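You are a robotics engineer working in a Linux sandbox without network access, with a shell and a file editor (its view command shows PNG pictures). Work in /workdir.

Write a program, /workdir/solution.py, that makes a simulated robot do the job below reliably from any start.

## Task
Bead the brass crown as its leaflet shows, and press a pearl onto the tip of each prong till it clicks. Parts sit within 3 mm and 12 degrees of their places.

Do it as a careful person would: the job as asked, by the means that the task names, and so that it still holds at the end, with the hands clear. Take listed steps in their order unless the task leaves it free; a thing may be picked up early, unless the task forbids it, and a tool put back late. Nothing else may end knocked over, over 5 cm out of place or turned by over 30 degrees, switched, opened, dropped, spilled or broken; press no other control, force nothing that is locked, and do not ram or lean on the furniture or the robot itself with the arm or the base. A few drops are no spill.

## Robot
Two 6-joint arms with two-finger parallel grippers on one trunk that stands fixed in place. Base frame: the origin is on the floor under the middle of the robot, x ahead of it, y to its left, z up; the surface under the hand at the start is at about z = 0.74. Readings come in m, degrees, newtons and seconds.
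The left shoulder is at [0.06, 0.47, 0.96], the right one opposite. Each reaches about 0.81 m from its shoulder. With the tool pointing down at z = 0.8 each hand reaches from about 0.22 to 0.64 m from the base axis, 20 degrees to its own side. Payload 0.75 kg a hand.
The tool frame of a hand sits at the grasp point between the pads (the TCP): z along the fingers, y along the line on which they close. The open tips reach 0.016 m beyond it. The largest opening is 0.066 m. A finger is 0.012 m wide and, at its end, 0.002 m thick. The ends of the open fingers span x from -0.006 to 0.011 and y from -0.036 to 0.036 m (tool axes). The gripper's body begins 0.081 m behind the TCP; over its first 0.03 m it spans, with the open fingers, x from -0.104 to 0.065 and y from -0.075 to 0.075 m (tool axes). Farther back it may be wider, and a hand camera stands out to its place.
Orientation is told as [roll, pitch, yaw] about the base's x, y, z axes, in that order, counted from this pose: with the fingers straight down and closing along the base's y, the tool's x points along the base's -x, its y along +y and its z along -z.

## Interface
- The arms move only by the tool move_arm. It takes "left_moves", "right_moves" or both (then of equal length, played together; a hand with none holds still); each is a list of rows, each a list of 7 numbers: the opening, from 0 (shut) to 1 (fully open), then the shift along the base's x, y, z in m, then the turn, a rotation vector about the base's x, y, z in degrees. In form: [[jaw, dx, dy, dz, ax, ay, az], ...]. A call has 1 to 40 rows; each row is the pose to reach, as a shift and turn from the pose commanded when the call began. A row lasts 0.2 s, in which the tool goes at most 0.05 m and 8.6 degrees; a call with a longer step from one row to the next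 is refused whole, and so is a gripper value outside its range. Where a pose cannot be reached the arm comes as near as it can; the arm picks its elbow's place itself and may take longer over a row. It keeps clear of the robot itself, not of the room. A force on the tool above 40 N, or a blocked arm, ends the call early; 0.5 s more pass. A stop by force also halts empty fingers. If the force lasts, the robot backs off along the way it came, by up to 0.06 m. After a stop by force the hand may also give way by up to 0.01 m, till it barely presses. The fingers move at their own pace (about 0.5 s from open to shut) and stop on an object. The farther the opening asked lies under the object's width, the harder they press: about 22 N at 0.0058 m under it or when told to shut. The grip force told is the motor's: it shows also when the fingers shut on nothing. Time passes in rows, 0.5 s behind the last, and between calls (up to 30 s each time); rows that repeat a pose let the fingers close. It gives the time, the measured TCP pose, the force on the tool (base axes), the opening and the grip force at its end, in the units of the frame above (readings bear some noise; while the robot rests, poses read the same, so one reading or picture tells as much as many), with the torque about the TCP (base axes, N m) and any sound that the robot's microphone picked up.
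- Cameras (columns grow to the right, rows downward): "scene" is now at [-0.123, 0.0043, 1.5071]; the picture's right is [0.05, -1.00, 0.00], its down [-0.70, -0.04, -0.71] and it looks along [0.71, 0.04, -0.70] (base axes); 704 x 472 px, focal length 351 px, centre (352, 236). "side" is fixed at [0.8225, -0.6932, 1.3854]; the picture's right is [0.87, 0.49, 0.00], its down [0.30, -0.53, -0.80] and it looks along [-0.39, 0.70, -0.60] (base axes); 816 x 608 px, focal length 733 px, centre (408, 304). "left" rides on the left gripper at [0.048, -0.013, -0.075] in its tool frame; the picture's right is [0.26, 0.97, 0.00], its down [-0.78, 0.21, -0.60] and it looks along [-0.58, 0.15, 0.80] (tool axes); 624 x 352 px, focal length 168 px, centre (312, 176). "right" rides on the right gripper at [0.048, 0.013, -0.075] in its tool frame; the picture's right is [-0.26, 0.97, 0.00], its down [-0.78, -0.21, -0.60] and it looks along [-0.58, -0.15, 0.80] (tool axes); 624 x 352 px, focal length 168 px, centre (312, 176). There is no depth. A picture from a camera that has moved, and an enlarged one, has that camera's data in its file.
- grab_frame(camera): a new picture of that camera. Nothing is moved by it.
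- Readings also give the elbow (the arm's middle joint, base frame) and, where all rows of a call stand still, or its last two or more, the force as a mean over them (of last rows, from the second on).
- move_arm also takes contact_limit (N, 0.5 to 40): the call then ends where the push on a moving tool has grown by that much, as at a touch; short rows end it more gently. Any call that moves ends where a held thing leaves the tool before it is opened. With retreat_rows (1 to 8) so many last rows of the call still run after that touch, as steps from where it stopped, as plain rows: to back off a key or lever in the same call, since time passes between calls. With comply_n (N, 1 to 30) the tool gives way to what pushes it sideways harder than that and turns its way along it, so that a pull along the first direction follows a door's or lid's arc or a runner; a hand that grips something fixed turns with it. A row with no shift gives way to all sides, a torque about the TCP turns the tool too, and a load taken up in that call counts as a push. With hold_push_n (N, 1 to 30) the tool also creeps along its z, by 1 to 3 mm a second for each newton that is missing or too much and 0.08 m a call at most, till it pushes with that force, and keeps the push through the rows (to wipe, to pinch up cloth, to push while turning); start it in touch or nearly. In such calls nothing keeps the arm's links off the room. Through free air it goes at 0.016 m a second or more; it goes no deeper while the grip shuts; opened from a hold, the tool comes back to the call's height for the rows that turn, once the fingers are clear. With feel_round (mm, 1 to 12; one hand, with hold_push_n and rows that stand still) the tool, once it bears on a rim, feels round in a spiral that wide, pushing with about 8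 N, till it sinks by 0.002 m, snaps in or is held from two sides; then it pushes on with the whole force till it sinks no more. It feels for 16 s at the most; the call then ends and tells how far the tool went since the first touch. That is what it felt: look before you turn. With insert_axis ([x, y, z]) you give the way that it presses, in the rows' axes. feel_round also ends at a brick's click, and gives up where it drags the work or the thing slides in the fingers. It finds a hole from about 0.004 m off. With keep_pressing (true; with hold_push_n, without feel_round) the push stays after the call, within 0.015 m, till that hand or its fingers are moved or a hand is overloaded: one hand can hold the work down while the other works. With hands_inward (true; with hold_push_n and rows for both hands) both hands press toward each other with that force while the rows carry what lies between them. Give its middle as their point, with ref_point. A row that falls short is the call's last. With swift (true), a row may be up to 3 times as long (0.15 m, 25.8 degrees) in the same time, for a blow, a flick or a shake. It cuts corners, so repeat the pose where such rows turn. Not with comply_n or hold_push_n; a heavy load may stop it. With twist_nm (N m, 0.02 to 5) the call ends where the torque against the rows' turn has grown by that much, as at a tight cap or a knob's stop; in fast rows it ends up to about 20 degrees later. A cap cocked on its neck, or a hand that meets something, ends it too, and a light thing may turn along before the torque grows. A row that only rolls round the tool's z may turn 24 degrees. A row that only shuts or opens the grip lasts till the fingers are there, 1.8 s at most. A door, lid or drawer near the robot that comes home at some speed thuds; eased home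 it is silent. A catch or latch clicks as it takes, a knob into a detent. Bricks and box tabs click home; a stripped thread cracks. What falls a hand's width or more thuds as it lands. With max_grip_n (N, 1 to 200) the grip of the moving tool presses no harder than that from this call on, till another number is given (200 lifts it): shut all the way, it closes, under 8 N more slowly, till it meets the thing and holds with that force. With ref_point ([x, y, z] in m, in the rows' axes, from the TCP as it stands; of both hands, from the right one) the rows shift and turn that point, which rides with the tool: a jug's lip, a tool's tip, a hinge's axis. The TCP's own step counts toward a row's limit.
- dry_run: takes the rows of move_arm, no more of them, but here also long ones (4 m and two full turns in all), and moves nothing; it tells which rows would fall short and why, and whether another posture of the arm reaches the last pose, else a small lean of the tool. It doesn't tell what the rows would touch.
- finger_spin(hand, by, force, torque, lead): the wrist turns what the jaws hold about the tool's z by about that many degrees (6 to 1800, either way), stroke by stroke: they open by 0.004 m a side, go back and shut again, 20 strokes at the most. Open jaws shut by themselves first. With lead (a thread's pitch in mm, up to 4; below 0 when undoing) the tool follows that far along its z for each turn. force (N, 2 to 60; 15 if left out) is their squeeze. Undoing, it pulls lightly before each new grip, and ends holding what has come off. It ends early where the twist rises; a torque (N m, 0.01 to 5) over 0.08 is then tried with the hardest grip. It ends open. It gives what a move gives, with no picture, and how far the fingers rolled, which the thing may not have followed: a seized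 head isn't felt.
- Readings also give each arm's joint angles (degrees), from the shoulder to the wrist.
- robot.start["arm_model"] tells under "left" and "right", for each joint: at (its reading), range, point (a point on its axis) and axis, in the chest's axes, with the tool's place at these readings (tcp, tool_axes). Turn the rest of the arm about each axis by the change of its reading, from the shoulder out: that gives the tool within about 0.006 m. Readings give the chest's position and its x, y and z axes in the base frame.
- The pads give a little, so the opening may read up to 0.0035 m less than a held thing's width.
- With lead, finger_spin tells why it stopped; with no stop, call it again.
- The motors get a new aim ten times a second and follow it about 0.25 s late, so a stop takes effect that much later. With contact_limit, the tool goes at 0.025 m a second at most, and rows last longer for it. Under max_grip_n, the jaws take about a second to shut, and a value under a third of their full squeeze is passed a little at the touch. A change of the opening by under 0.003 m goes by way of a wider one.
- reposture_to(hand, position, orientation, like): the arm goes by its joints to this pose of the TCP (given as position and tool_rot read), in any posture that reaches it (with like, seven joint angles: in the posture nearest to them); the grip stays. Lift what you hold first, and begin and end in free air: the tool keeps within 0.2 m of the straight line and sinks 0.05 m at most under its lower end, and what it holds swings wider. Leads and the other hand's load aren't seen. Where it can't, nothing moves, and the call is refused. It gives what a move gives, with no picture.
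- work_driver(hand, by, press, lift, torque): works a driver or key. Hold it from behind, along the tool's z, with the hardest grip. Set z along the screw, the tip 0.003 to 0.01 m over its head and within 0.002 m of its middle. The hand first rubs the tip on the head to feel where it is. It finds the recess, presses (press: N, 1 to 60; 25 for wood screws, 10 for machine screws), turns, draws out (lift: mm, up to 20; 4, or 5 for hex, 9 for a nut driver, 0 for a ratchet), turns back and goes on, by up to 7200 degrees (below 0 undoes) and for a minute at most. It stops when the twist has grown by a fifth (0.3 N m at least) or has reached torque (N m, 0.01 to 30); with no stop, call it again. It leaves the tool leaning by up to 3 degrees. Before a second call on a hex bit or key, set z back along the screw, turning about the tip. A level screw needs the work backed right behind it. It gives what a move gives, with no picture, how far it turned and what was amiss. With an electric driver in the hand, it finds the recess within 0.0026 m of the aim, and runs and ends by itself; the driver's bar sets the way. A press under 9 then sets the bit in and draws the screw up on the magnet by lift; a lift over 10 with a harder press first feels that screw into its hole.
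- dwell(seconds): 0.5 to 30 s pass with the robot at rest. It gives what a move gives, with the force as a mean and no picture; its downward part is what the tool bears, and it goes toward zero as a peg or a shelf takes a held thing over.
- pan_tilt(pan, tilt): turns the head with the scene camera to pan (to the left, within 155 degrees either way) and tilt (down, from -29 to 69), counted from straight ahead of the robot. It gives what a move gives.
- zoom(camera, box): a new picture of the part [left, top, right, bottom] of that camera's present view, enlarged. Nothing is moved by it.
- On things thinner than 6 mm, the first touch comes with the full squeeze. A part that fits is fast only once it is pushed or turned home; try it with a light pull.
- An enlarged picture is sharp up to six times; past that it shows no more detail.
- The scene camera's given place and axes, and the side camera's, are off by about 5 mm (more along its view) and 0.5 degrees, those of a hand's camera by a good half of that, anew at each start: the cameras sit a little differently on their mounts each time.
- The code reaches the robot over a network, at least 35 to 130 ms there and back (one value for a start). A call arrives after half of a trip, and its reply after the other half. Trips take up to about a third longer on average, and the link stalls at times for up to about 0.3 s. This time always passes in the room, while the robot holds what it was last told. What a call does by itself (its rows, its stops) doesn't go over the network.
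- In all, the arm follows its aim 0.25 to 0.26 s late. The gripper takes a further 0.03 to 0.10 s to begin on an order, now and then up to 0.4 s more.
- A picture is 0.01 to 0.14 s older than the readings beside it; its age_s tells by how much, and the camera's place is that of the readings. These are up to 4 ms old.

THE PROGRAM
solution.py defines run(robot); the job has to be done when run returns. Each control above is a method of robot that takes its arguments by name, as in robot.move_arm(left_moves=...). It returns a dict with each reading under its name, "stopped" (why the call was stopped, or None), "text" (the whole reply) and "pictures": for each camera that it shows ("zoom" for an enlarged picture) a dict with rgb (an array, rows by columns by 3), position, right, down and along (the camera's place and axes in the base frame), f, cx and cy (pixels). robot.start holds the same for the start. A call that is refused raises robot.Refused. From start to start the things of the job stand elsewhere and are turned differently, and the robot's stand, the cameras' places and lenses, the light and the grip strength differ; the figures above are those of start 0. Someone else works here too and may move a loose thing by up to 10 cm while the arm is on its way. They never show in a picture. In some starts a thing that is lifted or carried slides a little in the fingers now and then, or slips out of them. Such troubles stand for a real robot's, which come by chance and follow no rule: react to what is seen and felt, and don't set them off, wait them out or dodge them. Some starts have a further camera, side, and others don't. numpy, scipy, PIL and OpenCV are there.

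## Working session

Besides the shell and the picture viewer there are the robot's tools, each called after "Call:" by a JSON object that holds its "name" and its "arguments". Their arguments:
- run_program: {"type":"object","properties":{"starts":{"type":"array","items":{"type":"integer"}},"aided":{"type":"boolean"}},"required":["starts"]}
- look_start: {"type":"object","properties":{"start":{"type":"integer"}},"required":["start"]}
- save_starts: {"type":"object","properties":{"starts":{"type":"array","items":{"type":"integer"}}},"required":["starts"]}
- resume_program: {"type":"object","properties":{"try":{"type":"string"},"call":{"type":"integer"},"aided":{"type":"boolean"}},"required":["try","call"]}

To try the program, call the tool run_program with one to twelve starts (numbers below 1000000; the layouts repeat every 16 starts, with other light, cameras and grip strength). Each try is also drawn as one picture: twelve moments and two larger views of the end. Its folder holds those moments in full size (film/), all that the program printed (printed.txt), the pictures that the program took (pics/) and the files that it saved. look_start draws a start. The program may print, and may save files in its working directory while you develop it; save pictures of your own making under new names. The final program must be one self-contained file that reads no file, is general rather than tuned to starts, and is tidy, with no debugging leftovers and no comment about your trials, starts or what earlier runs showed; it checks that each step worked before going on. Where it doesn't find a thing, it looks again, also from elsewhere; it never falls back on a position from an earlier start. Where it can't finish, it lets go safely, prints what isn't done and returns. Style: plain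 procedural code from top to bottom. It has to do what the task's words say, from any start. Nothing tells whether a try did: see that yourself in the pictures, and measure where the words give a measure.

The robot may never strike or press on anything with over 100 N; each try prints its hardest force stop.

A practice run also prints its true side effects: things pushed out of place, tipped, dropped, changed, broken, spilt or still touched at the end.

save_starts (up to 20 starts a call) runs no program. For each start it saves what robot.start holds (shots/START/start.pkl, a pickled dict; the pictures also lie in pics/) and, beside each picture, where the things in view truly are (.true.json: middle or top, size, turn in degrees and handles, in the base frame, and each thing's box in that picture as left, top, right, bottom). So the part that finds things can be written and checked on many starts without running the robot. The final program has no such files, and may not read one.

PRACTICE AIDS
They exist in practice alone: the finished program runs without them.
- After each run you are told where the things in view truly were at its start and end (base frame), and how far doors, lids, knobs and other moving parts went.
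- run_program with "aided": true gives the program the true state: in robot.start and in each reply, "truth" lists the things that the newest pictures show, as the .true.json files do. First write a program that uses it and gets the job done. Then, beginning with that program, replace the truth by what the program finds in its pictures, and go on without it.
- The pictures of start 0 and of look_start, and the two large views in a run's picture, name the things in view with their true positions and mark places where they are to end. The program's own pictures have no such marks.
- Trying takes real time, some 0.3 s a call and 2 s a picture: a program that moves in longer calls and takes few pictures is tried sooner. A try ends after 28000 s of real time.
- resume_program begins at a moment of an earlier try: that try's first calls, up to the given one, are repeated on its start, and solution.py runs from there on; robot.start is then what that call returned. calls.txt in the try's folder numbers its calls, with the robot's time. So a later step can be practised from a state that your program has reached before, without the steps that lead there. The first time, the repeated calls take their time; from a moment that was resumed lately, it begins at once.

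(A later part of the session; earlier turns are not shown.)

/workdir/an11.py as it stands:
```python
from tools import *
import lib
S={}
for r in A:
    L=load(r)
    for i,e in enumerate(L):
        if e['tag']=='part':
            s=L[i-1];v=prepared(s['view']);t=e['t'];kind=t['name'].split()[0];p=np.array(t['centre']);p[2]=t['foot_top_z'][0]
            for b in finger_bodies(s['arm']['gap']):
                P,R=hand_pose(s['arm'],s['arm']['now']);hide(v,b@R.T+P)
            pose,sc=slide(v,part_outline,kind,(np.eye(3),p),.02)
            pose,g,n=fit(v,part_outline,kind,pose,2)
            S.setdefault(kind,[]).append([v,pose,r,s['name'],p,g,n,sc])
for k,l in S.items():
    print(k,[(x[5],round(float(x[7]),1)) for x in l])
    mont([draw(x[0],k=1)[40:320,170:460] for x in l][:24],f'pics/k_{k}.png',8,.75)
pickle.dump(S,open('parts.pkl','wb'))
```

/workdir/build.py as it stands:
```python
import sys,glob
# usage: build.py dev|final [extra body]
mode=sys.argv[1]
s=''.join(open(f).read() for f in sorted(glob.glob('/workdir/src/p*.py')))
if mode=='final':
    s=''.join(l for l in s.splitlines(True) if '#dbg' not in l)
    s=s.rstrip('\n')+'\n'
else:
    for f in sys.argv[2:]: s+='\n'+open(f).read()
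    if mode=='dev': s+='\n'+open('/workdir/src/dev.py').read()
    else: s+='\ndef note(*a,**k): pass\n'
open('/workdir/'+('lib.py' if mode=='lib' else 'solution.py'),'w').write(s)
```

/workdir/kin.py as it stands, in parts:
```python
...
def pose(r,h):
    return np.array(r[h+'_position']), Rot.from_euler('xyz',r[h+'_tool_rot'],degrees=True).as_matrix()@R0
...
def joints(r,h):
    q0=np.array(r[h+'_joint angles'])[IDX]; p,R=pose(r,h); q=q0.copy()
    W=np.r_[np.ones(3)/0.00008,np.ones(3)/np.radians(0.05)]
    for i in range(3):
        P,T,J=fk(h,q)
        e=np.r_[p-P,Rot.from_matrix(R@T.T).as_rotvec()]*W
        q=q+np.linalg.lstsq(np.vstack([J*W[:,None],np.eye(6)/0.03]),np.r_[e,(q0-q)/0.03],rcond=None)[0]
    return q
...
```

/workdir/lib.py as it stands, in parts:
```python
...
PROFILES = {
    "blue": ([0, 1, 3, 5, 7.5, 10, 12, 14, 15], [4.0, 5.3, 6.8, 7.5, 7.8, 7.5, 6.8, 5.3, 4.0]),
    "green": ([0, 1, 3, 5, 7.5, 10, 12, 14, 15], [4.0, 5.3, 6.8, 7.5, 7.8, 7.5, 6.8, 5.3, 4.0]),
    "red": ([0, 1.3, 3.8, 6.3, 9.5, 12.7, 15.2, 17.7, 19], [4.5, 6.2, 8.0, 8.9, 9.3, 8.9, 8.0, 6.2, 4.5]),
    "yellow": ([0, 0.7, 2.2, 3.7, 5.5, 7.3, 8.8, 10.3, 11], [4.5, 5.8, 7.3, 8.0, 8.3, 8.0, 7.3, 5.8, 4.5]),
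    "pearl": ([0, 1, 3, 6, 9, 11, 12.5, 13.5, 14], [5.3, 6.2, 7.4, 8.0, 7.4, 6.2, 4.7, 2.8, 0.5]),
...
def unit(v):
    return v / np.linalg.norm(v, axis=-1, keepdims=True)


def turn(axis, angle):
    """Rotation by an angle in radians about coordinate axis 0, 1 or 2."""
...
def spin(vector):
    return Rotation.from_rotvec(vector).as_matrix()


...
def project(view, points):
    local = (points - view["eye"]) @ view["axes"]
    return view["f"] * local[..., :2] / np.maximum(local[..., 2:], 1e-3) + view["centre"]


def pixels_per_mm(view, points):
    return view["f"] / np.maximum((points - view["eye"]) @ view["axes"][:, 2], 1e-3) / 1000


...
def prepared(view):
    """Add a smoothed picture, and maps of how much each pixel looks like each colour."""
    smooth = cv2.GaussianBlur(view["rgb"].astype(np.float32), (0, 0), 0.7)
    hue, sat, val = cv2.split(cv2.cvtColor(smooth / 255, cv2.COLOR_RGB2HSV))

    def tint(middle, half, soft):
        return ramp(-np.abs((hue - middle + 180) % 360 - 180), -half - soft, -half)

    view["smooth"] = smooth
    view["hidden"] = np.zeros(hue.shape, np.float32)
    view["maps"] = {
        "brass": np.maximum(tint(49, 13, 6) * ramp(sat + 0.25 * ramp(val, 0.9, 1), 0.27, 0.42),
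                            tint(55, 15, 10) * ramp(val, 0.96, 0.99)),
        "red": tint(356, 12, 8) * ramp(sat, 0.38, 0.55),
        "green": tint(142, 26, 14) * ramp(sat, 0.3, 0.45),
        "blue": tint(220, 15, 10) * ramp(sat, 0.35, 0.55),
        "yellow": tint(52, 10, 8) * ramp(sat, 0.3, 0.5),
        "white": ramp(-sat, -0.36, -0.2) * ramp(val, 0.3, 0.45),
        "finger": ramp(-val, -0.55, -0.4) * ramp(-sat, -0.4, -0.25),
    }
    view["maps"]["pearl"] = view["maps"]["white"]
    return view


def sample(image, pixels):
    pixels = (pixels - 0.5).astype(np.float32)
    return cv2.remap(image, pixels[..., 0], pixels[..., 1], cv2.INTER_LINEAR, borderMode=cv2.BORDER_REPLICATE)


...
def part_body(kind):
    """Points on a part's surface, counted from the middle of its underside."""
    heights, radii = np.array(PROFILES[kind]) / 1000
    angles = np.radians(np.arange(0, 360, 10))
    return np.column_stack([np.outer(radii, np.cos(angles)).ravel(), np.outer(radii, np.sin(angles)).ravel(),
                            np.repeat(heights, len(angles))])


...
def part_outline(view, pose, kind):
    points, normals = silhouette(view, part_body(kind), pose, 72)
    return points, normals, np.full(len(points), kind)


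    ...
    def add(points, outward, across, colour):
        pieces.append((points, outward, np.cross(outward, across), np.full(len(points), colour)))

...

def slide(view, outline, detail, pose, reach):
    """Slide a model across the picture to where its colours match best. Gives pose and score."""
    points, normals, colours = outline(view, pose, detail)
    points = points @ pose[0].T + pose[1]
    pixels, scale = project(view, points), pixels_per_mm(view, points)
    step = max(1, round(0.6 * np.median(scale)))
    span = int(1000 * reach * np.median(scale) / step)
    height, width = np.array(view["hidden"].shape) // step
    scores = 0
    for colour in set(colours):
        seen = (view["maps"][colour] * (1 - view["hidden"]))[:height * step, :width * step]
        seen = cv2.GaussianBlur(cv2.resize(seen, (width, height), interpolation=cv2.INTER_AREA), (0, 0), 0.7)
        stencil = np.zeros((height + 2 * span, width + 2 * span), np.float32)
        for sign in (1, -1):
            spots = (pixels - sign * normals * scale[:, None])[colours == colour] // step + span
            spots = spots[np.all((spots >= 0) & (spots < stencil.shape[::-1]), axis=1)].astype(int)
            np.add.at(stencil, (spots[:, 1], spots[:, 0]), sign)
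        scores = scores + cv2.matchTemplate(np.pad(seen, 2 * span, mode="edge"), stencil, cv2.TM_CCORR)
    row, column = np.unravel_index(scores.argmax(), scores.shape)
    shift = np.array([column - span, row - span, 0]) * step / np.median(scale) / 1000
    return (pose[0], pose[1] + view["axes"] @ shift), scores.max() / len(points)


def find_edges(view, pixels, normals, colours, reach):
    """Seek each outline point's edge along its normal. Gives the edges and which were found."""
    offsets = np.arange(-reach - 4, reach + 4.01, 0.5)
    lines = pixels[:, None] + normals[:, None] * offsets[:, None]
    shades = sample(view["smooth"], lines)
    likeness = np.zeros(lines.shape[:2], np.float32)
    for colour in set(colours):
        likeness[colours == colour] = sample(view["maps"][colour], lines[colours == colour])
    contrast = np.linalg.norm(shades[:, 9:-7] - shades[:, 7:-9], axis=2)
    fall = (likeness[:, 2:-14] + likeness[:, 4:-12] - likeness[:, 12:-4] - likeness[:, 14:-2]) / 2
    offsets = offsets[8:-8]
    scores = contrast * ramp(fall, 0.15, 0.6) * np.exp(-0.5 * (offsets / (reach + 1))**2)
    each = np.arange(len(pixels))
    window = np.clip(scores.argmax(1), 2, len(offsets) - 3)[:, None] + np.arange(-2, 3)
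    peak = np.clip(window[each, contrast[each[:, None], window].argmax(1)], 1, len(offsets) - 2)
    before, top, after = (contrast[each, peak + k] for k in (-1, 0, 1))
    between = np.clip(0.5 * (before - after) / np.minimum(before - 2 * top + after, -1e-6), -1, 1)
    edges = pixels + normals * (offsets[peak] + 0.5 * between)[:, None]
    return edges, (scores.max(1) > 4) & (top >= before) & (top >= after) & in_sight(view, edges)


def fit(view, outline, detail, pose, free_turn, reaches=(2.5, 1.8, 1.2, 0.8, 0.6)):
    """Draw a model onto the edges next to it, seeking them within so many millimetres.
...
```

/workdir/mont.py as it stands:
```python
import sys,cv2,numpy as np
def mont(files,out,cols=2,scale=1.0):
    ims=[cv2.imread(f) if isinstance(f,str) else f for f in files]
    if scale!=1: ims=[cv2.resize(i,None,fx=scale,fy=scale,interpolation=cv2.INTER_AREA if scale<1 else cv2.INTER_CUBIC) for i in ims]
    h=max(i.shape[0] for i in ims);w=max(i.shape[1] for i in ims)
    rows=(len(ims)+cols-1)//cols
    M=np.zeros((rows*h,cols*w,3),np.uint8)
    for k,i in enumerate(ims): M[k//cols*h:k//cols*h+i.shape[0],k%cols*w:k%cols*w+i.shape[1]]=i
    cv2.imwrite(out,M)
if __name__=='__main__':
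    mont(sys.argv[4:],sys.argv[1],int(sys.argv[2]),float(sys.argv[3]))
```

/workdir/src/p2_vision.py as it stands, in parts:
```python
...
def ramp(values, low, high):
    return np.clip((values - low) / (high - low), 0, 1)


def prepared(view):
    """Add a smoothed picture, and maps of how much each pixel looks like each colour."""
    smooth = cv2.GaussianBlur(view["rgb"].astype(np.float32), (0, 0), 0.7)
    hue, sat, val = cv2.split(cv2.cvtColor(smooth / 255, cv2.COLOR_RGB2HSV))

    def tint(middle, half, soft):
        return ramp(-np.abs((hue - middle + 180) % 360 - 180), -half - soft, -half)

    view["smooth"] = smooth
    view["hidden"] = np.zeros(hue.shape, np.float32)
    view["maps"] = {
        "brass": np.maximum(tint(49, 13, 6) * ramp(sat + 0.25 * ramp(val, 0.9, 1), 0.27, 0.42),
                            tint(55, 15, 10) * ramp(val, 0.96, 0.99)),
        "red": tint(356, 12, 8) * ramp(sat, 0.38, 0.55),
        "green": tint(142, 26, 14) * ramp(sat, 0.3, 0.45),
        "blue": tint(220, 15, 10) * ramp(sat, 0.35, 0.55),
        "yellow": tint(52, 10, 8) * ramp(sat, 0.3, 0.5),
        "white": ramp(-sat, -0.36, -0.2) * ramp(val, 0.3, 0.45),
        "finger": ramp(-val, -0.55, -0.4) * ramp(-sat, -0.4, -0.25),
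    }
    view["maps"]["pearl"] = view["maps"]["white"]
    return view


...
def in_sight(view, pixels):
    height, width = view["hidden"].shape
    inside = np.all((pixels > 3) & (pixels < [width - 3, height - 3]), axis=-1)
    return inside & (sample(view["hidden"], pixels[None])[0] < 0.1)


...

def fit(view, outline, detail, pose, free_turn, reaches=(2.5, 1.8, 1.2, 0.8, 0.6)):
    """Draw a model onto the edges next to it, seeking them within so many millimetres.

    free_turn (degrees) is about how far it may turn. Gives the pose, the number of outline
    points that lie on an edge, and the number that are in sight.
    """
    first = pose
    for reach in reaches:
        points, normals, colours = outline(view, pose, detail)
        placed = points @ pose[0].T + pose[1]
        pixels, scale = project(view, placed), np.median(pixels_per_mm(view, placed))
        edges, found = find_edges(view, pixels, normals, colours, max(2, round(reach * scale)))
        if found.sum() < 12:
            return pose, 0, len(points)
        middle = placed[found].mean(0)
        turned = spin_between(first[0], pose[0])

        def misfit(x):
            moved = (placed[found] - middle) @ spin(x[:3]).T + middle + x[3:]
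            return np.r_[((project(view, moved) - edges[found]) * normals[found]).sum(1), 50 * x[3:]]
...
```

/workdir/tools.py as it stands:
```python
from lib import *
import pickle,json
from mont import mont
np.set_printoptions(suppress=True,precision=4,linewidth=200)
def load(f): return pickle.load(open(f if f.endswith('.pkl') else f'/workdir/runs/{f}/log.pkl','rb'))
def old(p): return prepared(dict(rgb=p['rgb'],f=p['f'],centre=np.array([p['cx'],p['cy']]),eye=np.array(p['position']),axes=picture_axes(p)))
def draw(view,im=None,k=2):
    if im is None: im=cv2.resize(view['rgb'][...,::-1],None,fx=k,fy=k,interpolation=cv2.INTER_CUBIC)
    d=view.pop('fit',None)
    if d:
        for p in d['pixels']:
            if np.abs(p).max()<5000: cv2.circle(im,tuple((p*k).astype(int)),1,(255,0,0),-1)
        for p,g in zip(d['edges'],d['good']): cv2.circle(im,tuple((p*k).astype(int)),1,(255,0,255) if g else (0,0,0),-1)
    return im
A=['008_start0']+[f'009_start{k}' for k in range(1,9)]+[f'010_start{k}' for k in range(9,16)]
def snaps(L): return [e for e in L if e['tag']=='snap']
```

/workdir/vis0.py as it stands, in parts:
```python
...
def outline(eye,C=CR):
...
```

View /workdir/pics/m.png

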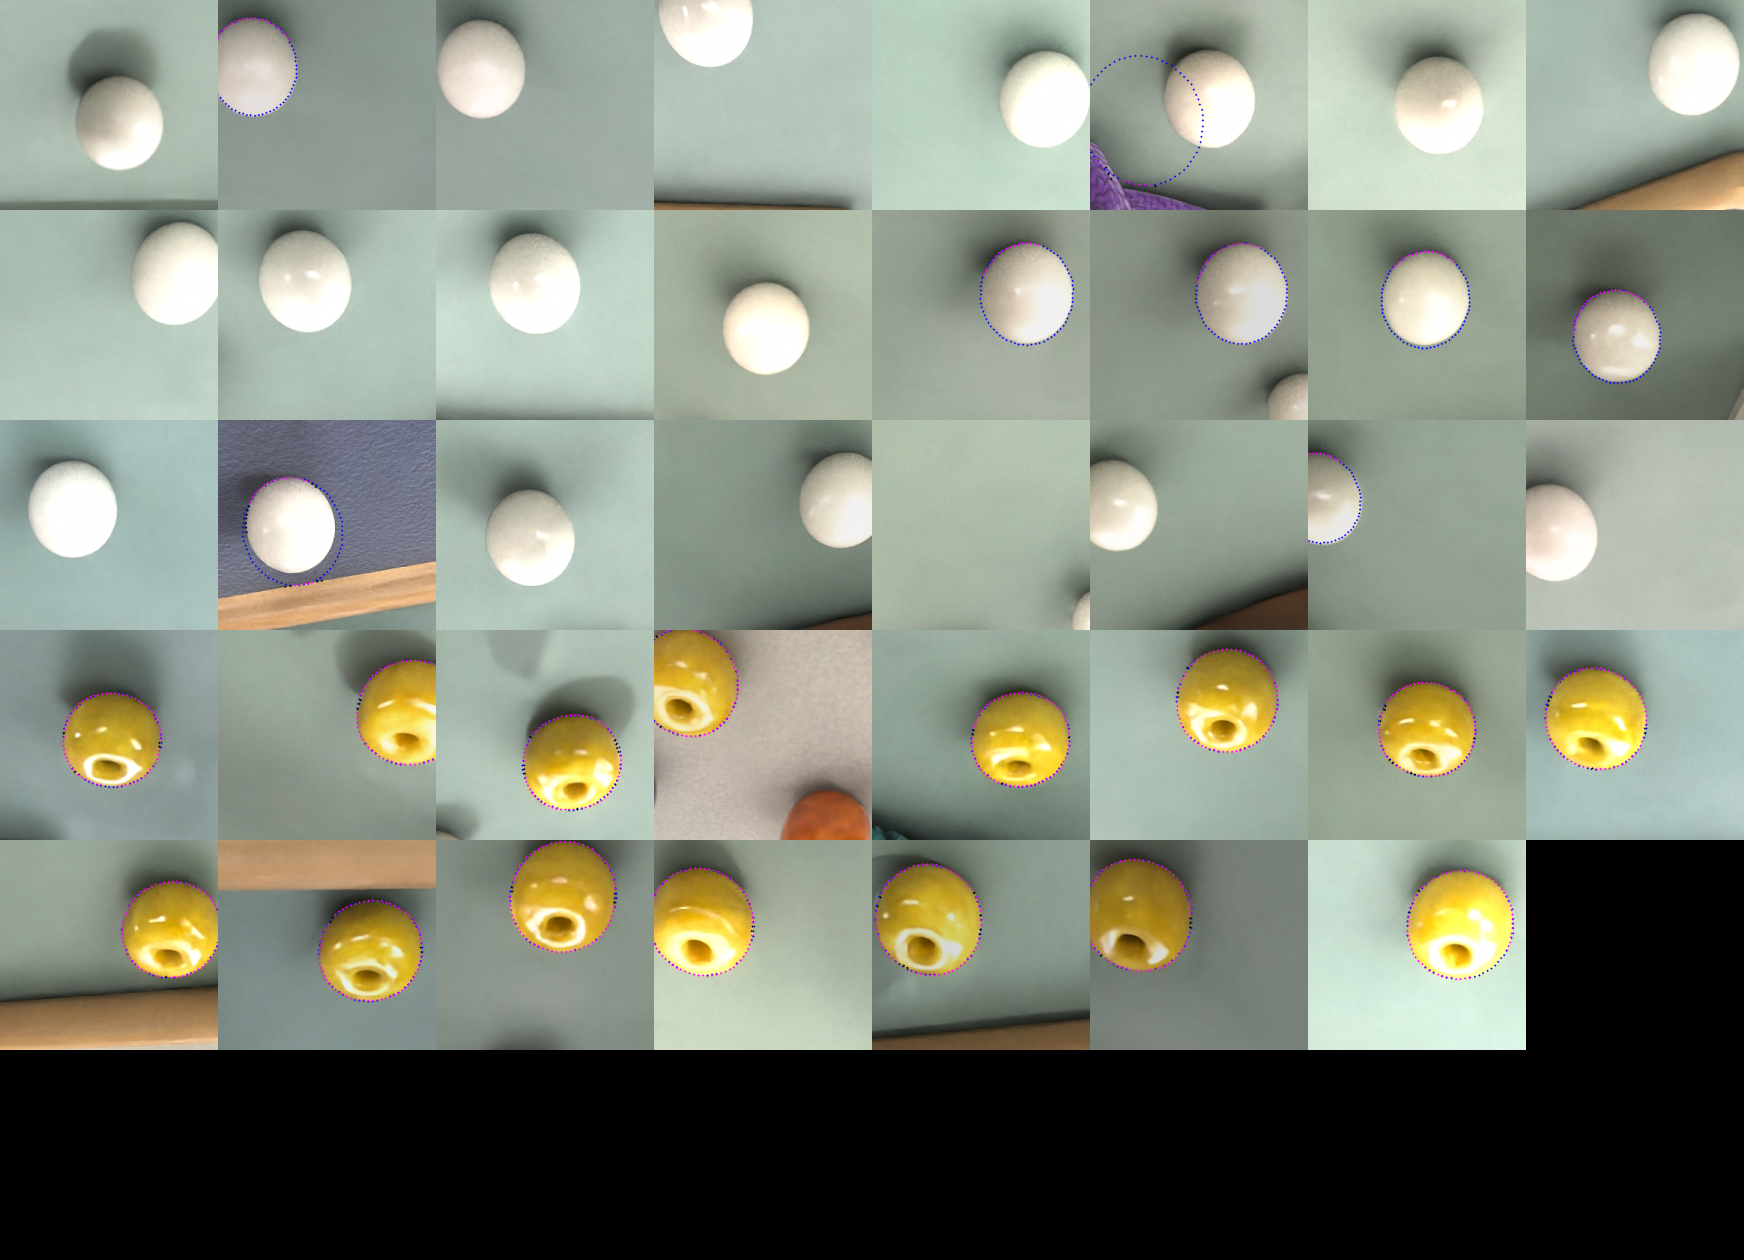

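```bash
cd /workdir; python3 - <<'E'
s=open('src/p2_vision.py').read()
old=s[s.index('def slide('):s.index('def find_edges')]
new='''def slide(view, outline, detail, pose, reach):
    """Slide a model across the picture to where most of its edges show. Gives pose and share."""
    points, normals, colours = outline(view, pose, detail)
    points = points @ pose[0].T + pose[1]
    scale = np.median(pixels_per_mm(view, points))
    step = max(1, round(0.5 * scale))
    span = int(1000 * reach * scale / step)
    height, width = np.array(view["hidden"].shape) // step
    spots = (project(view, points) // step).astype(int) + span
    usable = np.all((spots >= 0) & (spots < [width + 2 * span, height + 2 * span]), axis=1)
    sectors = np.round(np.arctan2(normals[:, 1], normals[:, 0]) / np.radians(45)) % 8
    grid = np.dstack(np.meshgrid(np.arange(width), np.arange(height))) + 0.5

    def small(image):
        return cv2.resize(image[:height * step, :width * step], (width, height), interpolation=cv2.INTER_AREA)

    scores = np.zeros((2 * span + 1, 2 * span + 1), np.float32)
    for colour, sector in sorted(set(zip(colours[usable], sectors[usable]))):
        likeness = small(view["maps"][colour])
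        across = max(1.2, 0.8 * scale / step) * turn(2, np.radians(45 * sector))[:2, 0]
        falls = np.clip(sample(likeness, grid - across) - sample(likeness, grid + across), 0, 1)
        falls = cv2.GaussianBlur(falls * (1 - small(view["hidden"])), (0, 0), 0.8)
        for column, row in spots[usable & (colours == colour) & (sectors == sector)][:0]:
            pass
        stencil = np.zeros((height + 2 * span, width + 2 * span), np.float32)
        chosen = spots[usable & (colours == colour) & (sectors == sector)]
        np.add.at(stencil, (chosen[:, 1], chosen[:, 0]), 1)
        scores += cv2.matchTemplate(np.pad(falls, 2 * span), stencil, cv2.TM_CCORR)
    row, column = np.unravel_index(scores.argmax(), scores.shape)
    shift = np.array([column - span, row - span, 0]) * step / scale / 1000
    return (pose[0], pose[1] + view["axes"] @ shift), scores.max() / len(points)


'''
new=new[:new.index('        for column, row in spots')]+'''        falls = np.pad(falls, 2 * span)
        for column, row in spots[usable & (colours == colour) & (sectors == sector)]:
            scores += falls[row:row + 2 * span + 1, column:column + 2 * span + 1]
'''+new[new.index('    row, column = np.unravel'):]
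s=s.replace(old,new)
s=s.replace('''    }
    view["maps"]["pearl"] = view["maps"]["white"]
''','''        "pearl": (smooth * np.float32([1, 1.05, 1.2])).min(2) / 25,
    }
''')
open('src/p2_vision.py','w').write(s)
E
python3 build.py lib; python3 an11.py
cat > an12.py <<'E'
from tools import *
import lib
from scipy.optimize import least_squares
S=pickle.load(open('parts.pkl','rb'))
def barrel(H,x):
    f=np.array([0,.02,.06,.12,.2,.3,.4,.5]);r=x[0]-(x[0]-x[1])*np.abs(1-2*f)**x[2]-x[3]*np.abs(1-2*f)**12
    return (list(np.r_[f,1-f[-2::-1]]*H),list(np.r_[r,r[-2::-1]]))
def ball(H,x):
    a=np.radians(np.linspace(-x[1],90,14));z=x[2]*(np.sin(a)+np.sin(np.radians(x[1])))
    return (list(z*H/z[-1]),list(x[0]*np.cos(a)+1e-3))
for kinds,H,shape,x in((['blue','green'],15,barrel,[7.5,5,2.5,.5]),(['red'],19,barrel,[9,6,2.5,.5]),(['yellow'],11,barrel,[8.2,5,2.5,.5]),(['pearl'],14,ball,[7.8,50,7.8])):
    D=[(k,s) for k in kinds for s in S[k] if s[5]>15];x=np.array(x,float)
    for it in range(6):
        def setp(x):
            for k in kinds: lib.PROFILES[k]=shape(H,x)
        HH=np.zeros((len(x),)*2);g=np.zeros(len(x));al=[]
        for k,s in D:
            setp(x);v=s[0];s[1],s[5],n=fit(v,part_outline,k,(np.eye(3),s[1][1]),2,(1.2,.8,.6));f=v['fit']
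            X,N,_=part_outline(v,s[1],k);u=project(v,X@s[1][0].T+s[1][1]);e,ok=find_edges(v,u,N,_,5)
            def r(x,d):
                setp(x);U=project(v,part_body(k)@(spin(d[3:])@s[1][0]).T+s[1][1]+d[:3]);return np.r_[(U@N[ok].T).max(0)-(e[ok]*N[ok]).sum(1),d[3:]/.035]
            r0=r(x,np.zeros(6));Aa=np.array([r(x+d,np.zeros(6))-r0 for d in 1e-3*np.eye(len(x))]).T/1e-3;B=np.array([r(x,d)-r0 for d in 1e-6*np.eye(6)]).T/1e-6
            w=1/np.sqrt(1+(r0/.7)**2);Aa*=w[:,None];B*=w[:,None];A2=Aa-B@np.linalg.pinv(B)@Aa;HH+=A2.T@A2;g+=A2.T@(r0*w);al.append(np.abs(r0[:-3]))
        x=x-np.linalg.solve(HH+np.eye(len(x))*3,g)
    print(kinds,x,np.median(np.concatenate(al)),[s[5] for k,s in D]);print(np.round(shape(H,x),2))
    d=np.array([(s[1][1]-s[4])@unit(s[4]-s[0]['eye']) for k,s in D]);print('depth err',d.mean(),d.std()/np.sqrt(len(d)))
E
python3 an12.py
```

```text
blue [(44, 0.7), (34, 0.7), (49, 0.7), (46, 0.7), (50, 0.6), (24, 0.6), (50, 0.6), (35, 0.7)]
green [(35, 0.8), (39, 0.7), (8, 0.6), (32, 0.5), (26, 0.7), (28, 0.7), (33, 0.7), (26, 0.7), (32, 0.7), (19, 0.7), (41, 0.7), (30, 0.6), (29, 0.7), (38, 0.7), (24, 0.6)]
red [(36, 0.7), (32, 0.7), (42, 0.8), (32, 0.7), (32, 0.6), (32, 0.6), (28, 0.7), (32, 0.6), (32, 0.7)]
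yellow [(65, 0.7), (67, 0.6), (62, 0.8), (67, 0.6), (68, 0.9), (68, 0.7), (63, 0.8), (67, 0.8), (70, 0.8), (66, 0.7), (67, 0.6), (69, 0.6), (65, 0.6), (66, 0.5), (59, 0.6)]
pearl [(59, 0.6), (71, 0.8), (71, 0.8), (54, 0.8), (70, 0.8), (66, 0.8), (65, 0.7), (65, 0.9), (69, 0.9), (71, 0.9), (69, 0.9), (71, 0.6), (70, 0.9), (70, 0.9), (70, 0.6), (72, 0.6), (72, 0.8), (71, 0.8), (62, 0.7), (70, 0.7), (24, 0.3), (67, 0.5), (66, 0.5), (67, 0.8), (72, 0.9), (69, 1.0), (68, 0.9), (66, 0.8), (67, 0.8), (65, 0.9), (70, 0.9), (65, 0.9), (64, 0.6), (70, 0.9), (72, 0.9), (70, 0.6), (71, 1.0), (70, 0.7), (64, 0.4)]
['blue', 'green'] [7.7946 5.2967 2.559  1.6056] 0.42367559671356503 [54, 41, 56, 59, 60, 29, 62, 42, 43, 40, 36, 36, 34, 45, 37, 35, 27, 48, 36, 38, 48, 27]
[[ 0.    0.3   0.9   1.8   3.    4.5   6.    7.5   9.   10.5  12.   13.2  14.1  14.7  15.  ]
 [ 3.69  4.56  5.65  6.5   7.12  7.56  7.75  7.79  7.75  7.56  7.12  6.5   5.65  4.56  3.69]]
depth err -0.00011813960279563116 0.0006367525496632415
['red'] [9.3484 6.4831 2.9933 1.0074] 0.6535386592146892 [40, 38, 37, 38, 45, 48, 36, 38, 43]
[[ 0.    0.38  1.14  2.28  3.8   5.7   7.6   9.5  11.4  13.3  15.2  16.72 17.86 18.62 19.  ]
 [ 5.48  6.2   7.18  8.05  8.73  9.16  9.33  9.35  9.33  9.16  8.73  8.05  7.18  6.2   5.48]]
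depth err 0.0022002379671870105 0.0007387115542003502
['yellow'] [8.3276 5.6173 2.6255 1.7826] 0.24239755421878328 [68, 71, 68, 67, 72, 71, 70, 72, 72, 72, 72, 72, 67, 72, 63]
[[ 0.    0.22  0.66  1.32  2.2   3.3   4.4   5.5   6.6   7.7   8.8   9.68 10.34 10.78 11.  ]
 [ 3.83  4.8   6.01  6.94  7.61  8.08  8.29  8.33  8.29  8.08  7.61  6.94  6.01  4.8   3.83]]
depth err 5.0435904731736666e-05 0.0009095973431720746
['pearl'] [ 7.9249 48.4742  7.8   ] 0.2364711016419676 [59, 71, 70, 54, 70, 65, 69, 72, 68, 72, 70, 72, 70, 72, 72, 71, 72, 72, 65, 71, 65, 67, 63, 66, 72, 69, 67, 67, 69, 64, 72, 67, 63, 71, 72, 72, 71, 71, 67]
[[ 0.    1.08  2.34  3.72  5.18  6.66  8.12  9.51 10.78 11.89 12.79 13.45 13.86 14.  ]
 [ 5.25  6.26  7.05  7.6   7.88  7.9   7.64  7.12  6.35  5.37  4.2   2.88  1.47  0.  ]]
depth err 0.008397790625626095 0.001152097690357587
```

```bash
cd /workdir; python3 - <<'E'
s=open('an12.py').read()
s=s.replace("(['blue','green'],15,barrel,[7.5,5,2.5,.5]),(['red'],19,barrel,[9,6,2.5,.5]),(['yellow'],11,barrel,[8.2,5,2.5,.5]),(['pearl'],14,ball,[7.8,50,7.8])","(['blue','green'],15,barrel,[7.5,5.5,2.5,.5]),(['red'],19,barrel,[9,6.5,2.5,.5]),(['yellow'],11,barrel,[8.0,5.5,2.5,.5]),(['pearl'],14,ball,[7.5,60,7.5])")
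s=s.replace("range(6):","range(10):").replace("(1.2,.8,.6)","(2,1.2,.8,.6)").replace("np.eye(len(x))*3","np.eye(len(x))*.5")
s+='''
    mont([draw(s[0],k=2)[60:660,330:930] for k,s in D][:4],f'pics/k_{kinds[0]}.png',4,.7)
'''
open('an12.py','w').write(s)
E
python3 an12.py;  python3 mont.py pics/m.png 1 1.0 pics/k_blue.png pics/k_red.png
```

```text
['blue', 'green'] [8.1876 5.964  2.4331 1.1582] 0.42162023484660693 [56, 42, 53, 54, 61, 30, 56, 42, 44, 36, 35, 37, 32, 43, 41, 40, 27, 47, 36, 36, 47, 15]
[[ 0.    0.3   0.9   1.8   3.    4.5   6.    7.5   9.   10.5  12.   13.2  14.1  14.7  15.  ]
 [ 4.81  5.46  6.31  7.    7.54  7.95  8.14  8.19  8.14  7.95  7.54  7.    6.31  5.46  4.81]]
depth err 0.005840009983713143 0.0007037079968640071
['red'] [9.818  7.196  3.3219 0.4827] 0.5756360515951471 [38, 40, 35, 39, 49, 46, 40, 42, 42]
[[ 0.    0.38  1.14  2.28  3.8   5.7   7.6   9.5  11.4  13.3  15.2  16.72 17.86 18.62 19.  ]
 [ 6.71  7.23  8.    8.75  9.34  9.69  9.81  9.82  9.81  9.69  9.34  8.75  8.    7.23  6.71]]
depth err 0.008192022441638941 0.0008659688446985609
['yellow'] [8.469  5.9656 2.5456 0.7977] 0.266783952712899 [70, 72, 69, 68, 72, 71, 71, 72, 72, 71, 72, 72, 67, 72, 63]
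[[ 0.    0.22  0.66  1.32  2.2   3.3   4.4   5.5   6.6   7.7   8.8   9.68 10.34 10.78 11.  ]
 [ 5.17  5.72  6.49  7.19  7.79  8.23  8.43  8.47  8.43  8.23  7.79  7.19  6.49  5.72  5.17]]
depth err 0.0021487071805703344 0.0009399840608231928
['pearl'] [ 7.4857 58.4975  7.5   ] 0.2454207241536892 [57, 71, 71, 55, 70, 67, 67, 71, 70, 71, 69, 72, 71, 72, 72, 71, 72, 71, 66, 71, 66, 68, 61, 66, 72, 71, 67, 67, 68, 66, 72, 66, 64, 72, 72, 72, 71, 71, 63]
[[ 0.    0.91  2.04  3.34  4.77  6.26  7.76  9.21 10.55 11.72 12.69 13.41 13.85 14.  ]
 [ 3.91  5.1   6.08  6.83  7.3   7.48  7.37  6.97  6.29  5.36  4.22  2.91  1.48  0.  ]]
depth err 0.002020158108768267 0.001081307914701168
```

View /workdir/pics/m.png

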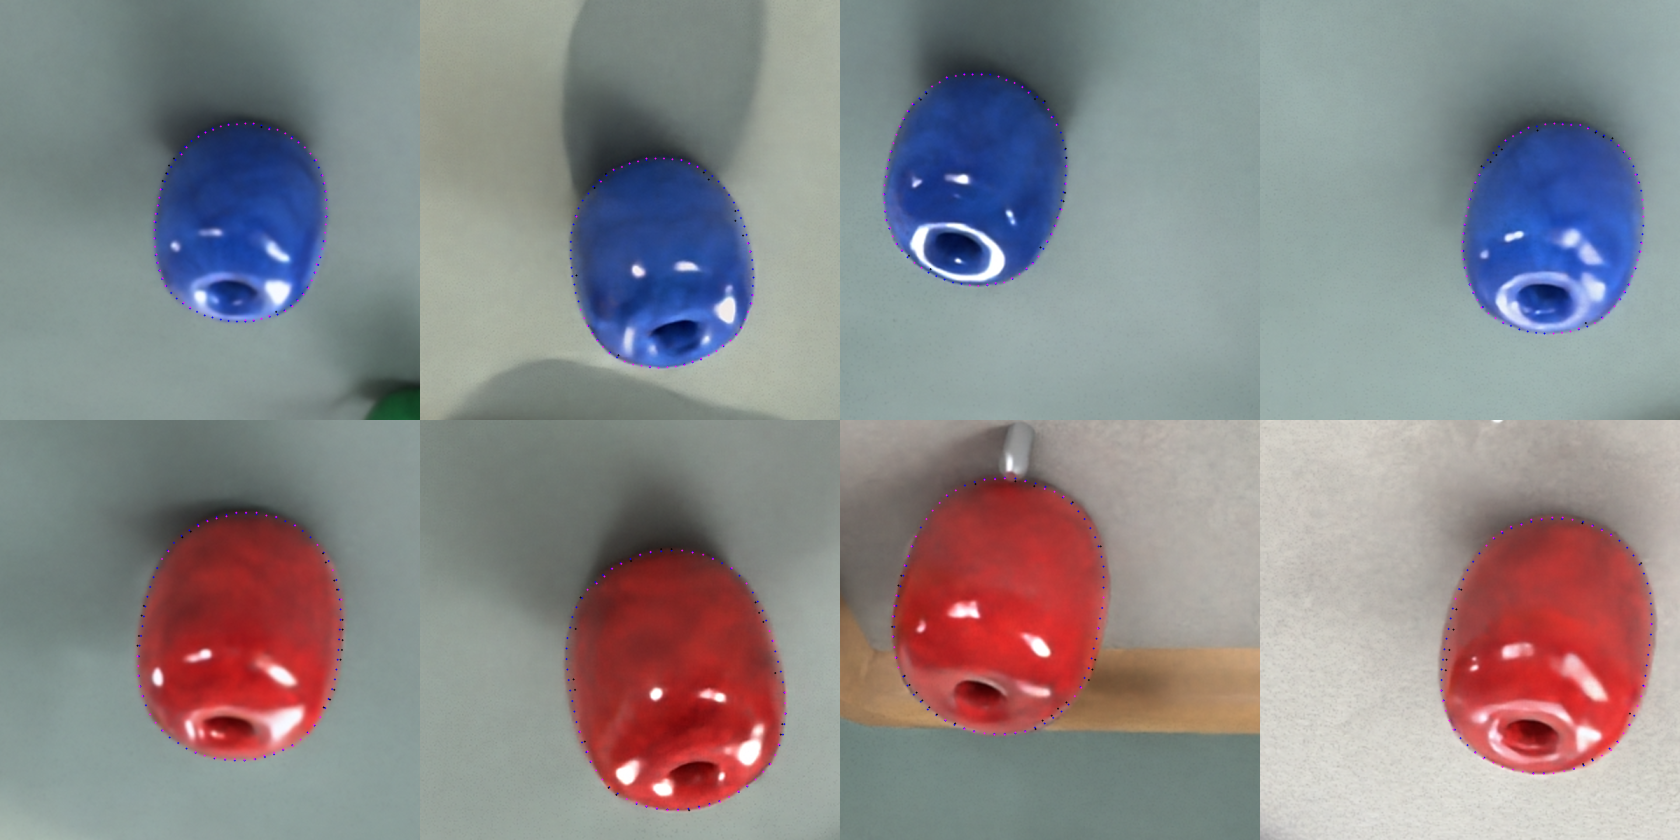

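```bash
cd /workdir; python3 - <<'E'
s=open('src/p2_vision.py').read()
old=s[s.index('def find_edges'):s.index('def fit(')]
new='''def find_edges(view, pixels, normals, colours, reach, scale):
    """Seek each outline point's edge along its normal. Gives the edges and which were found."""
    offsets = np.arange(-max(2, round(reach * scale)), max(2, round(reach * scale)) + 0.01, 0.5)

    def along(image, shift, chosen=slice(None)):
        return sample(image, pixels[chosen, None] + normals[chosen, None] * (offsets[:, None] + shift))

    contrast = np.linalg.norm(along(view["smooth"], 0.5) - along(view["smooth"], -0.5), axis=2)
    fall = np.zeros_like(contrast)
    for colour in set(colours):
        likeness, chosen = view["maps"][colour], colours == colour
        for depth in (max(2, 0.3 * scale), max(3, 0.7 * scale)):
            fall[chosen] += (along(likeness, -depth, chosen) - along(likeness, depth, chosen)) / 2
    scores = contrast * ramp(fall, 0.15, 0.5) * np.exp(-0.5 * (offsets / (offsets[-1] + 1))**2)
    each = np.arange(len(pixels))
    window = np.clip(scores.argmax(1), 2, len(offsets) - 3)[:, None] + np.arange(-2, 3)
    peak = np.clip(window[each, contrast[each[:, None], window].argmax(1)], 1, len(offsets) - 2)
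    before, top, after = (contrast[each, peak + k] for k in (-1, 0, 1))
    between = np.clip(0.5 * (before - after) / np.minimum(before - 2 * top + after, -1e-6), -1, 1)
    edges = pixels + normals * (offsets[peak] + 0.5 * between)[:, None]
    return edges, (scores.max(1) > 3) & (top >= before) & (top >= after) & in_sight(view, edges)


'''
s=s.replace(old,new).replace("colours, max(2, round(reach * scale)))","colours, reach, scale)")
s=s.replace('"red": tint(356, 12, 8) * ramp(sat, 0.38, 0.55)','"red": tint(354, 14, 10) * ramp(sat, 0.2, 0.55)').replace('"green": tint(142, 26, 14) * ramp(sat, 0.3, 0.45)','"green": tint(142, 26, 14) * ramp(sat, 0.2, 0.5)').replace('"blue": tint(220, 15, 10) * ramp(sat, 0.35, 0.55)','"blue": tint(222, 15, 12) * ramp(sat, 0.25, 0.62)').replace('"yellow": tint(52, 10, 8) * ramp(sat, 0.3, 0.5)','"yellow": tint(52, 10, 8) * ramp(sat, 0.2, 0.55)')
open('src/p2_vision.py','w').write(s)
s=open('an12.py').read()
s=s.replace("find_edges(v,u,N,_,5)","find_edges(v,u,N,_,.6,np.median(pixels_per_mm(v,s[1][1])))").replace("np.eye(len(x))*.5","np.diag([1e6]+[.3]*(len(x)-1))").replace("range(10)","range(7)")
open('an12.py','w').write(s)
E
python3 build.py lib; python3 an11.py >/dev/null; python3 an12.py
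```

```text
['blue', 'green'] [7.5003 5.1351 2.3372 2.4835] 0.46750267408802415 [47, 66, 51, 56, 62, 31, 58, 54, 53, 53, 38, 47, 61, 59, 57, 54, 64, 56, 56, 62, 57, 60, 41]
[[ 0.    0.3   0.9   1.8   3.    4.5   6.    7.5   9.   10.5  12.   13.2  14.1  14.7  15.  ]
 [ 2.65  3.83  5.21  6.16  6.78  7.22  7.45  7.5   7.45  7.22  6.78  6.16  5.21  3.83  2.65]]
depth err -0.004285967009165808 0.0005211639113324944
['red'] [9.0002 5.8892 2.5563 2.2922] 0.4303339943290325 [60, 62, 62, 66, 68, 63, 63, 65, 59]
[[ 0.    0.38  1.14  2.28  3.8   5.7   7.6   9.5  11.4  13.3  15.2  16.72 17.86 18.62 19.  ]
 [ 3.6   4.79  6.26  7.37  8.15  8.7   8.95  9.    8.95  8.7   8.15  7.37  6.26  4.79  3.6 ]]
depth err -0.004175970723801706 0.0007293326387011038
['yellow'] [8.0001 5.3206 2.5412 1.2536] 0.27074247598628176 [67, 71, 70, 69, 72, 71, 70, 72, 72, 72, 72, 72, 67, 72, 70]
[[ 0.    0.22  0.66  1.32  2.2   3.3   4.4   5.5   6.6   7.7   8.8   9.68 10.34 10.78 11.  ]
 [ 4.07  4.82  5.79  6.62  7.27  7.74  7.96  8.    7.96  7.74  7.27  6.62  5.79  4.82  4.07]]
depth err -0.003797071434943721 0.0008661784623112766
['pearl'] [ 7.4999 58.0012  7.5   ] 0.24481820315122604 [59, 71, 71, 55, 72, 68, 66, 71, 70, 72, 68, 72, 72, 72, 72, 71, 72, 71, 67, 71, 67, 69, 62, 67, 72, 70, 67, 67, 68, 67, 72, 67, 64, 70, 72, 72, 71, 71, 65]
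[[ 0.    0.92  2.05  3.36  4.79  6.28  7.78  9.22 10.56 11.73 12.69 13.41 13.85 14.  ]
 [ 3.98  5.15  6.13  6.86  7.32  7.5   7.38  6.97  6.29  5.35  4.21  2.9   1.48  0.  ]]
depth err 0.002337462337301942 0.0010859702995000245
```

```bash
cd /workdir; cat > an13.py <<'E'
from tools import *
import sys
for r in sys.argv[1:]:
    L=load(r)
    for i,e in enumerate(L):
        if e['tag']=='call' and e['name']=='reposture_to': print('ANCHOR',e['kw']['hand'])
        if e['tag']=='play':
            f=lambda v:' '.join('%6.2f'%x for x in v)
            row=list(L[i-1]['kw'].values())[0][-1]
            print(e['hand'][0],'%2d'%len(e['aims']),'daim',f(e['aims'][-1]-e['before'][1]),'| dq',f(e['now']-e['before'][0]),'| off',f(e['now']-e['aims'][-1]),'q5 %3.0f'%e['now'][4])
print(L[[i for i,e in enumerate(L) if e['tag']=='play'][2]-1]['r']['text'])
print([t['size'] for t in [e for e in L if e['tag']=='truth'][0]['truth']][-2:])
E
python3 an13.py 010_start15 | cut -c1-900
```

```text
ANCHOR left
ANCHOR right
l 22 daim  40.39  50.42 -37.56  -0.23 -43.74   0.26 | dq  40.22  49.85 -37.04  -0.50 -43.22   0.60 | off  -0.16   0.37   0.49  -0.15   0.85   0.06 q5  24
l  3 daim  -0.16  -0.68   0.05  -0.15   0.68   0.06 | dq  -0.01   0.03  -0.07   0.08   0.23  -0.21 | off  -0.01   1.08   0.36   0.08   0.40  -0.21 q5  24
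l 26 daim -26.74  12.97  -2.53   0.82 -12.71  -0.63 | dq -26.75  12.38  -3.33   1.18 -12.43  -0.91 | off  -0.03   0.50  -0.44   0.44   0.68  -0.49 q5  11
l  3 daim  -0.03  -1.66  -0.84  -0.28   1.31  -0.49 | dq  -0.03  -0.04  -0.10  -0.18   0.81  -0.78 | off  -0.03   2.11   0.31   0.55   0.18  -0.78 q5  12
l  3 daim  -0.03   0.99  -0.10   1.24  -0.49  -0.78 | dq   0.03  -0.01  -0.06   0.70  -0.23  -0.50 | off   0.03   1.12   0.35   0.01   0.45  -0.50 q5  12
l  3 daim   0.03  -0.01  -0.06  -1.14   0.27  -0.50 | dq  -0.01  -0.00   0.05  -1.71   0.01   0.80 | off  -0.01   1.12   0.46  -0.56   0.19   0.80 q5  12
l  3 daim  -0.01  -0.00   0.05   1.06   0.01   0.80 | dq  -0.01   0.03  -0.07   1.10   0.02   0.20 | off  -0.01   1.15   0.34  -0.52   0.21   0.20 q5  12
l 29 daim  23.57 -13.46  33.02  -1.93 -18.79   1.91 | dq  23.60 -14.35  32.61  -2.49 -18.51   2.91 | off   0.03   0.26  -0.06  -1.08   0.49   1.20 q5  -7
l  3 daim   0.03  -0.54  -0.39   1.17  -0.32   1.20 | dq  -0.02  -0.01   0.05   1.68  -0.91   0.18 | off  -0.02   0.79   0.37  -0.58  -0.09   0.18 q5  -7
l  3 daim  -0.02  -0.01   0.05   0.44   0.35   0.18 | dq   0.01   0.00  -0.00   1.59   0.31  -0.61 | off   0.01   0.81   0.32   0.58  -0.13  -0.61 q5  -7
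l 33 daim  24.29  33.35 -68.95  -0.96  36.09  -1.96 | dq  24.28  33.35 -69.67  -1.07  36.68  -2.08 | off   0.00   0.80  -0.39   0.46   0.46  -0.73 q5  30
l  3 daim   0.00  -1.87  -0.86  -0.31   1.01  -0.73 | dq   0.00  -0.43   0.38  -0.92   0.11   0.10 | off   0.00   2.24   0.85  -0.15  -0.43   0.10 q5  30
l  3 daim   0.00   0.87   0.38   0.74  -0.62   0.10 | dq  -0.03  -0.01  -0.00   0.71  -0.11   0.09 | off  -0.03   1.36   0.46  -0.18   0.07   0.09 q5  30
l 40 daim -61.56 -79.60  77.61  -0.77  36.52   0.88 | dq -61.52 -79.97  77.34  -0.48  36.09   0.52 | off   0.01   0.98   0.20   0.11  -0.36  -0.27 q5  66
r 26 daim  46.40  60.35 -56.04  -0.46 -35.28   0.72 | dq  46.41  60.18 -55.62  -0.78 -34.55   0.88 | off  -0.12   0.34   0.76  -0.14   0.81   0.08 q5  32
r  3 daim  -0.12  -0.86   0.30  -0.14   0.64   0.08 | dq  -0.02   0.02   0.00   0.31  -0.11  -0.08 | off  -0.02   1.22   0.46   0.31   0.06  -0.08 q5  32
r 17 daim  -1.11  -0.16  24.04  -0.68 -26.04   0.76 | dq  -1.00  -1.12  23.61  -2.49 -25.60   2.19 | off   0.09   0.26   0.03  -1.50   0.51   1.35 q5   6
r 23 daim   0.73 -11.26  24.33   2.72 -12.91  -2.57 | dq   0.57 -11.52  24.62   1.17 -13.19  -1.12 | off  -0.07  -0.01   0.31  -3.05   0.22   2.80 q5  -7
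ANCHOR right
r  3 daim  -0.00   0.03   0.00   4.81  -0.82  -1.39 | dq  -0.14  -0.02  -0.02   0.61  -0.49   2.41 | off  -0.14   0.78   0.31  -2.69   0.50   2.41 q5  -7
ANCHOR right
r 32 daim -45.54 -47.94   7.38  -0.25  74.92  -2.51 | dq -45.40 -48.15   7.28  -0.53  74.41  -2.40 | off   0.12   0.59   0.23   0.03  -0.32   0.01 q5  67
time: 24.3
left_position: [0.6364, 0.3314, 0.7937]
left_tool_rot: [-0.2, -38.0, -13.4]
left_force: [1.5, -0.3, 4.3]
left_torque: [0.03, 0.27, 0.06]
left_finger_gap: 0.0329
left_grip_force: 0.0
left_joint angles: [13.5, 41.1, 0.0, 89.5, 0.9, 11.4, -0.8]
left_elbow: [0.2973, 0.4128, 1.1472]
right_position: [0.3058, -0.47, 0.9648]
right_tool_rot: [0.1, -4.5, -0.1]
right_force: [3.3, 0.5, 0.3]
right_torque: [-0.05, 0.08, 0.07]
right_finger_gap: 0.0659
right_grip_force: 0.0
right_joint angles: [-0.1, -21.4, 0.0, 130.3, 0.1, 66.6, 0.0]
right_elbow: [0.0083, -0.4686, 1.2614]
left joints allow a turn about the tool's z of: [170.0, -180.0]
chest position: [-0.0001, -0.0002, 0.96]
chest axes: [[1.0, 0.0, 0.0], [0.0, 1.0, 0.0], [0.0, 0.0, 1.0]]
head pan, tilt: [0.0, 48.1]
[[0.016, 0.016, 0.014], [0.016, 0.016, 0.014]]
```

```bash
cd /workdir; python3 - <<'E'
from tools import *
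import kin
for st in (0,3):
    L=load(f'007_start{st}');rows=[]
    for e in L:
        if e['tag']=='band':
            q=kin.joints(e['r'],e['h']);rows.append(np.r_[q[4],(q-e['q'])+e['sgn']*[.17,.8,.4,.3,.2,.25]])
    rows=np.array(rows).reshape(-1,6,7)
    for r in rows[:16:2]: print(st,'q5 %4.0f'%r[0,0],'q4',r[:,4].round(1),'q6',r[:,6].round(1),'pitch',r[:,5].round(1))
# all new data: size of the q4 residual against q5, long and short moves
R=[]
for r in A:
    for e in load(r):
        if e['tag']=='play':
            off=e['now']-e['aims'][-1];R.append(np.r_[len(e['aims']),e['now'][4],off,e['now']-e['before'][0],e['aims'][-1]-e['before'][1]])
R=np.array(R)
for lo,hi in((0,4),(4,8),(8,14),(14,22),(22,35),(35,90)):
    for nm,m in(('long',R[:,0]>5),('short',R[:,0]<=5)):
        m=m&(np.abs(R[:,1])>=lo)&(np.abs(R[:,1])<hi)
        if m.sum()>2: print(lo,hi,nm,m.sum(),'std off',R[m,2:8].std(0).round(2),'sum',(R[m,5]+R[m,7]).std().round(2))
E
```

```text
0 q5   -4 q4 [ 0.8 -1.3  0.3 -0.9  1.4  0.1] q6 [-0.9  1.3  0.1  0.6 -1.4 -0.3] pitch [0.7 0.2 0.2 0.3 0.2 0.3]
0 q5   16 q4 [-0.4  0.6 -0.8  0.5 -0.4  1.6] q6 [-0.2 -0.   0.2 -0.3  0.3 -1.1] pitch [-0.2 -0.1 -0.4  0.1  0.2 -0.1]
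0 q5   20 q4 [ 0.3 -1.3 -0.  -0.6  0.  -0.4] q6 [ 0.1  0.6  0.2  0.1  0.1 -0. ] pitch [ 0.   0.3  0.1  0.1 -0.3 -0.1]
0 q5   37 q4 [-0.2  0.2 -0.   0.3 -0.1  0.2] q6 [-0.1  0.1 -0.3  0.2 -0.2  0. ] pitch [ 0.3  0.1  0.   0.4  0.5 -0.2]
0 q5   -6 q4 [-0.9  0.5  0.9 -0.7  0.6 -0.9] q6 [ 1.2 -1.  -0.2  0.1 -0.1  0.5] pitch [0.3 0.1 0.2 0.  0.  0.2]
0 q5   15 q4 [-0.2 -0.4 -1.3 -0.4  0.7 -1.5] q6 [-0.2 -0.1  1.2  0.1 -0.8  1.8] pitch [ 0.   0.3  0.2  0.2 -0.1 -0.2]
0 q5   20 q4 [ 0.5 -0.1  0.1  0.2  0.8  0.5] q6 [-0.8  0.6 -0.3  0.5 -1.3  0. ] pitch [-0.2 -0.   0.4  0.  -0.2 -0.3]
0 q5   35 q4 [-0.5  0.5 -0.1  0.2 -0.2  0.4] q6 [ 0.5 -0.6 -0.1 -0.4  0.  -0.6] pitch [0.4 0.1 0.2 0.4 0.1 0.4]
3 q5   -4 q4 [ 0.6  1.6  1.9  1.1  4.9 -0.8] q6 [-0.5 -1.4 -1.8 -0.9 -4.7  0.9] pitch [ 0.4  0.1  0.6 -0.1  0.4  0.6]
3 q5   17 q4 [ 0.5  0.3  0.1  0.3 -0.9 -1.2] q6 [-0.9  0.  -0.6  0.1  0.5  1.8] pitch [ 0.1  0.1 -0.2 -0.1 -0.1 -0. ]
3 q5   21 q4 [-0.9 -1.3 -1.6 -1.   0.1 -0. ] q6 [ 1.2  0.7  2.1  0.5  0.2 -0.4] pitch [0.4 0.1 0.4 0.2 0.2 0.2]
3 q5   37 q4 [-0.6  0.1 -0.6  0.4 -0.2  0.4] q6 [ 0.3  0.   0.3 -0.2 -0.1 -0.3] pitch [ 0.3 -0.   0.5  0.3  0.3  0.2]
3 q5   -6 q4 [ 1.7 -0.5 -0.9 -0.4 -1.  -0.9] q6 [-1.2 -0.4  1.3 -0.5  1.4  0.3] pitch [ 0.5 -0.   0.1 -0.1  0.  -0.1]
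3 q5   15 q4 [ 0.7  0.4 -0.4 -1.2 -1.3  0.5] q6 [-0.6 -0.7  0.3  1.1  1.3 -0.6] pitch [-0.1 -0.  -0.  -0.  -0.2 -0. ]
3 q5   20 q4 [ 0.3  1.2  0.7 -0.1  1.4  0.9] q6 [-0.9 -1.  -1.3  0.7 -2.  -0.5] pitch [-0.2 -0.1  0.  -0.1  0.3 -0.1]
3 q5   36 q4 [-0.2 -0.  -0.1 -0.1 -0.8  0.2] q6 [ 0.3  0.1 -0.1  0.1  0.7 -0.3] pitch [ 0.5  0.4  0.5  0.   0.2 -0. ]
0 4 long 12 std off [0.15 0.1  0.11 1.7  0.28 1.84] sum 0.28
0 4 short 22 std off [0.12 0.49 0.21 1.38 0.28 1.36] sum 0.14
4 8 long 19 std off [0.09 0.11 0.19 1.56 0.27 1.59] sum 0.14
4 8 short 41 std off [0.03 0.33 0.04 1.1  0.23 1.16] sum 0.27
8 14 long 21 std off [0.13 0.16 0.2  1.   0.27 0.91] sum 0.18
8 14 short 56 std off [0.03 0.41 0.05 0.77 0.18 0.75] sum 0.22
14 22 long 19 std off [0.07 0.16 0.27 0.52 0.34 0.46] sum 0.13
14 22 short 38 std off [0.04 0.53 0.1  0.42 0.2  0.32] sum 0.21
22 35 long 44 std off [0.11 0.12 0.35 0.26 0.24 0.3 ] sum 0.11
22 35 short 69 std off [0.02 0.36 0.13 0.3  0.25 0.28] sum 0.16
35 90 long 37 std off [0.18 0.2  0.28 0.13 0.24 0.18] sum 0.13
35 90 short 4 std off [0.08 0.13 0.14 0.1  0.31 0.15] sum 0.13
```

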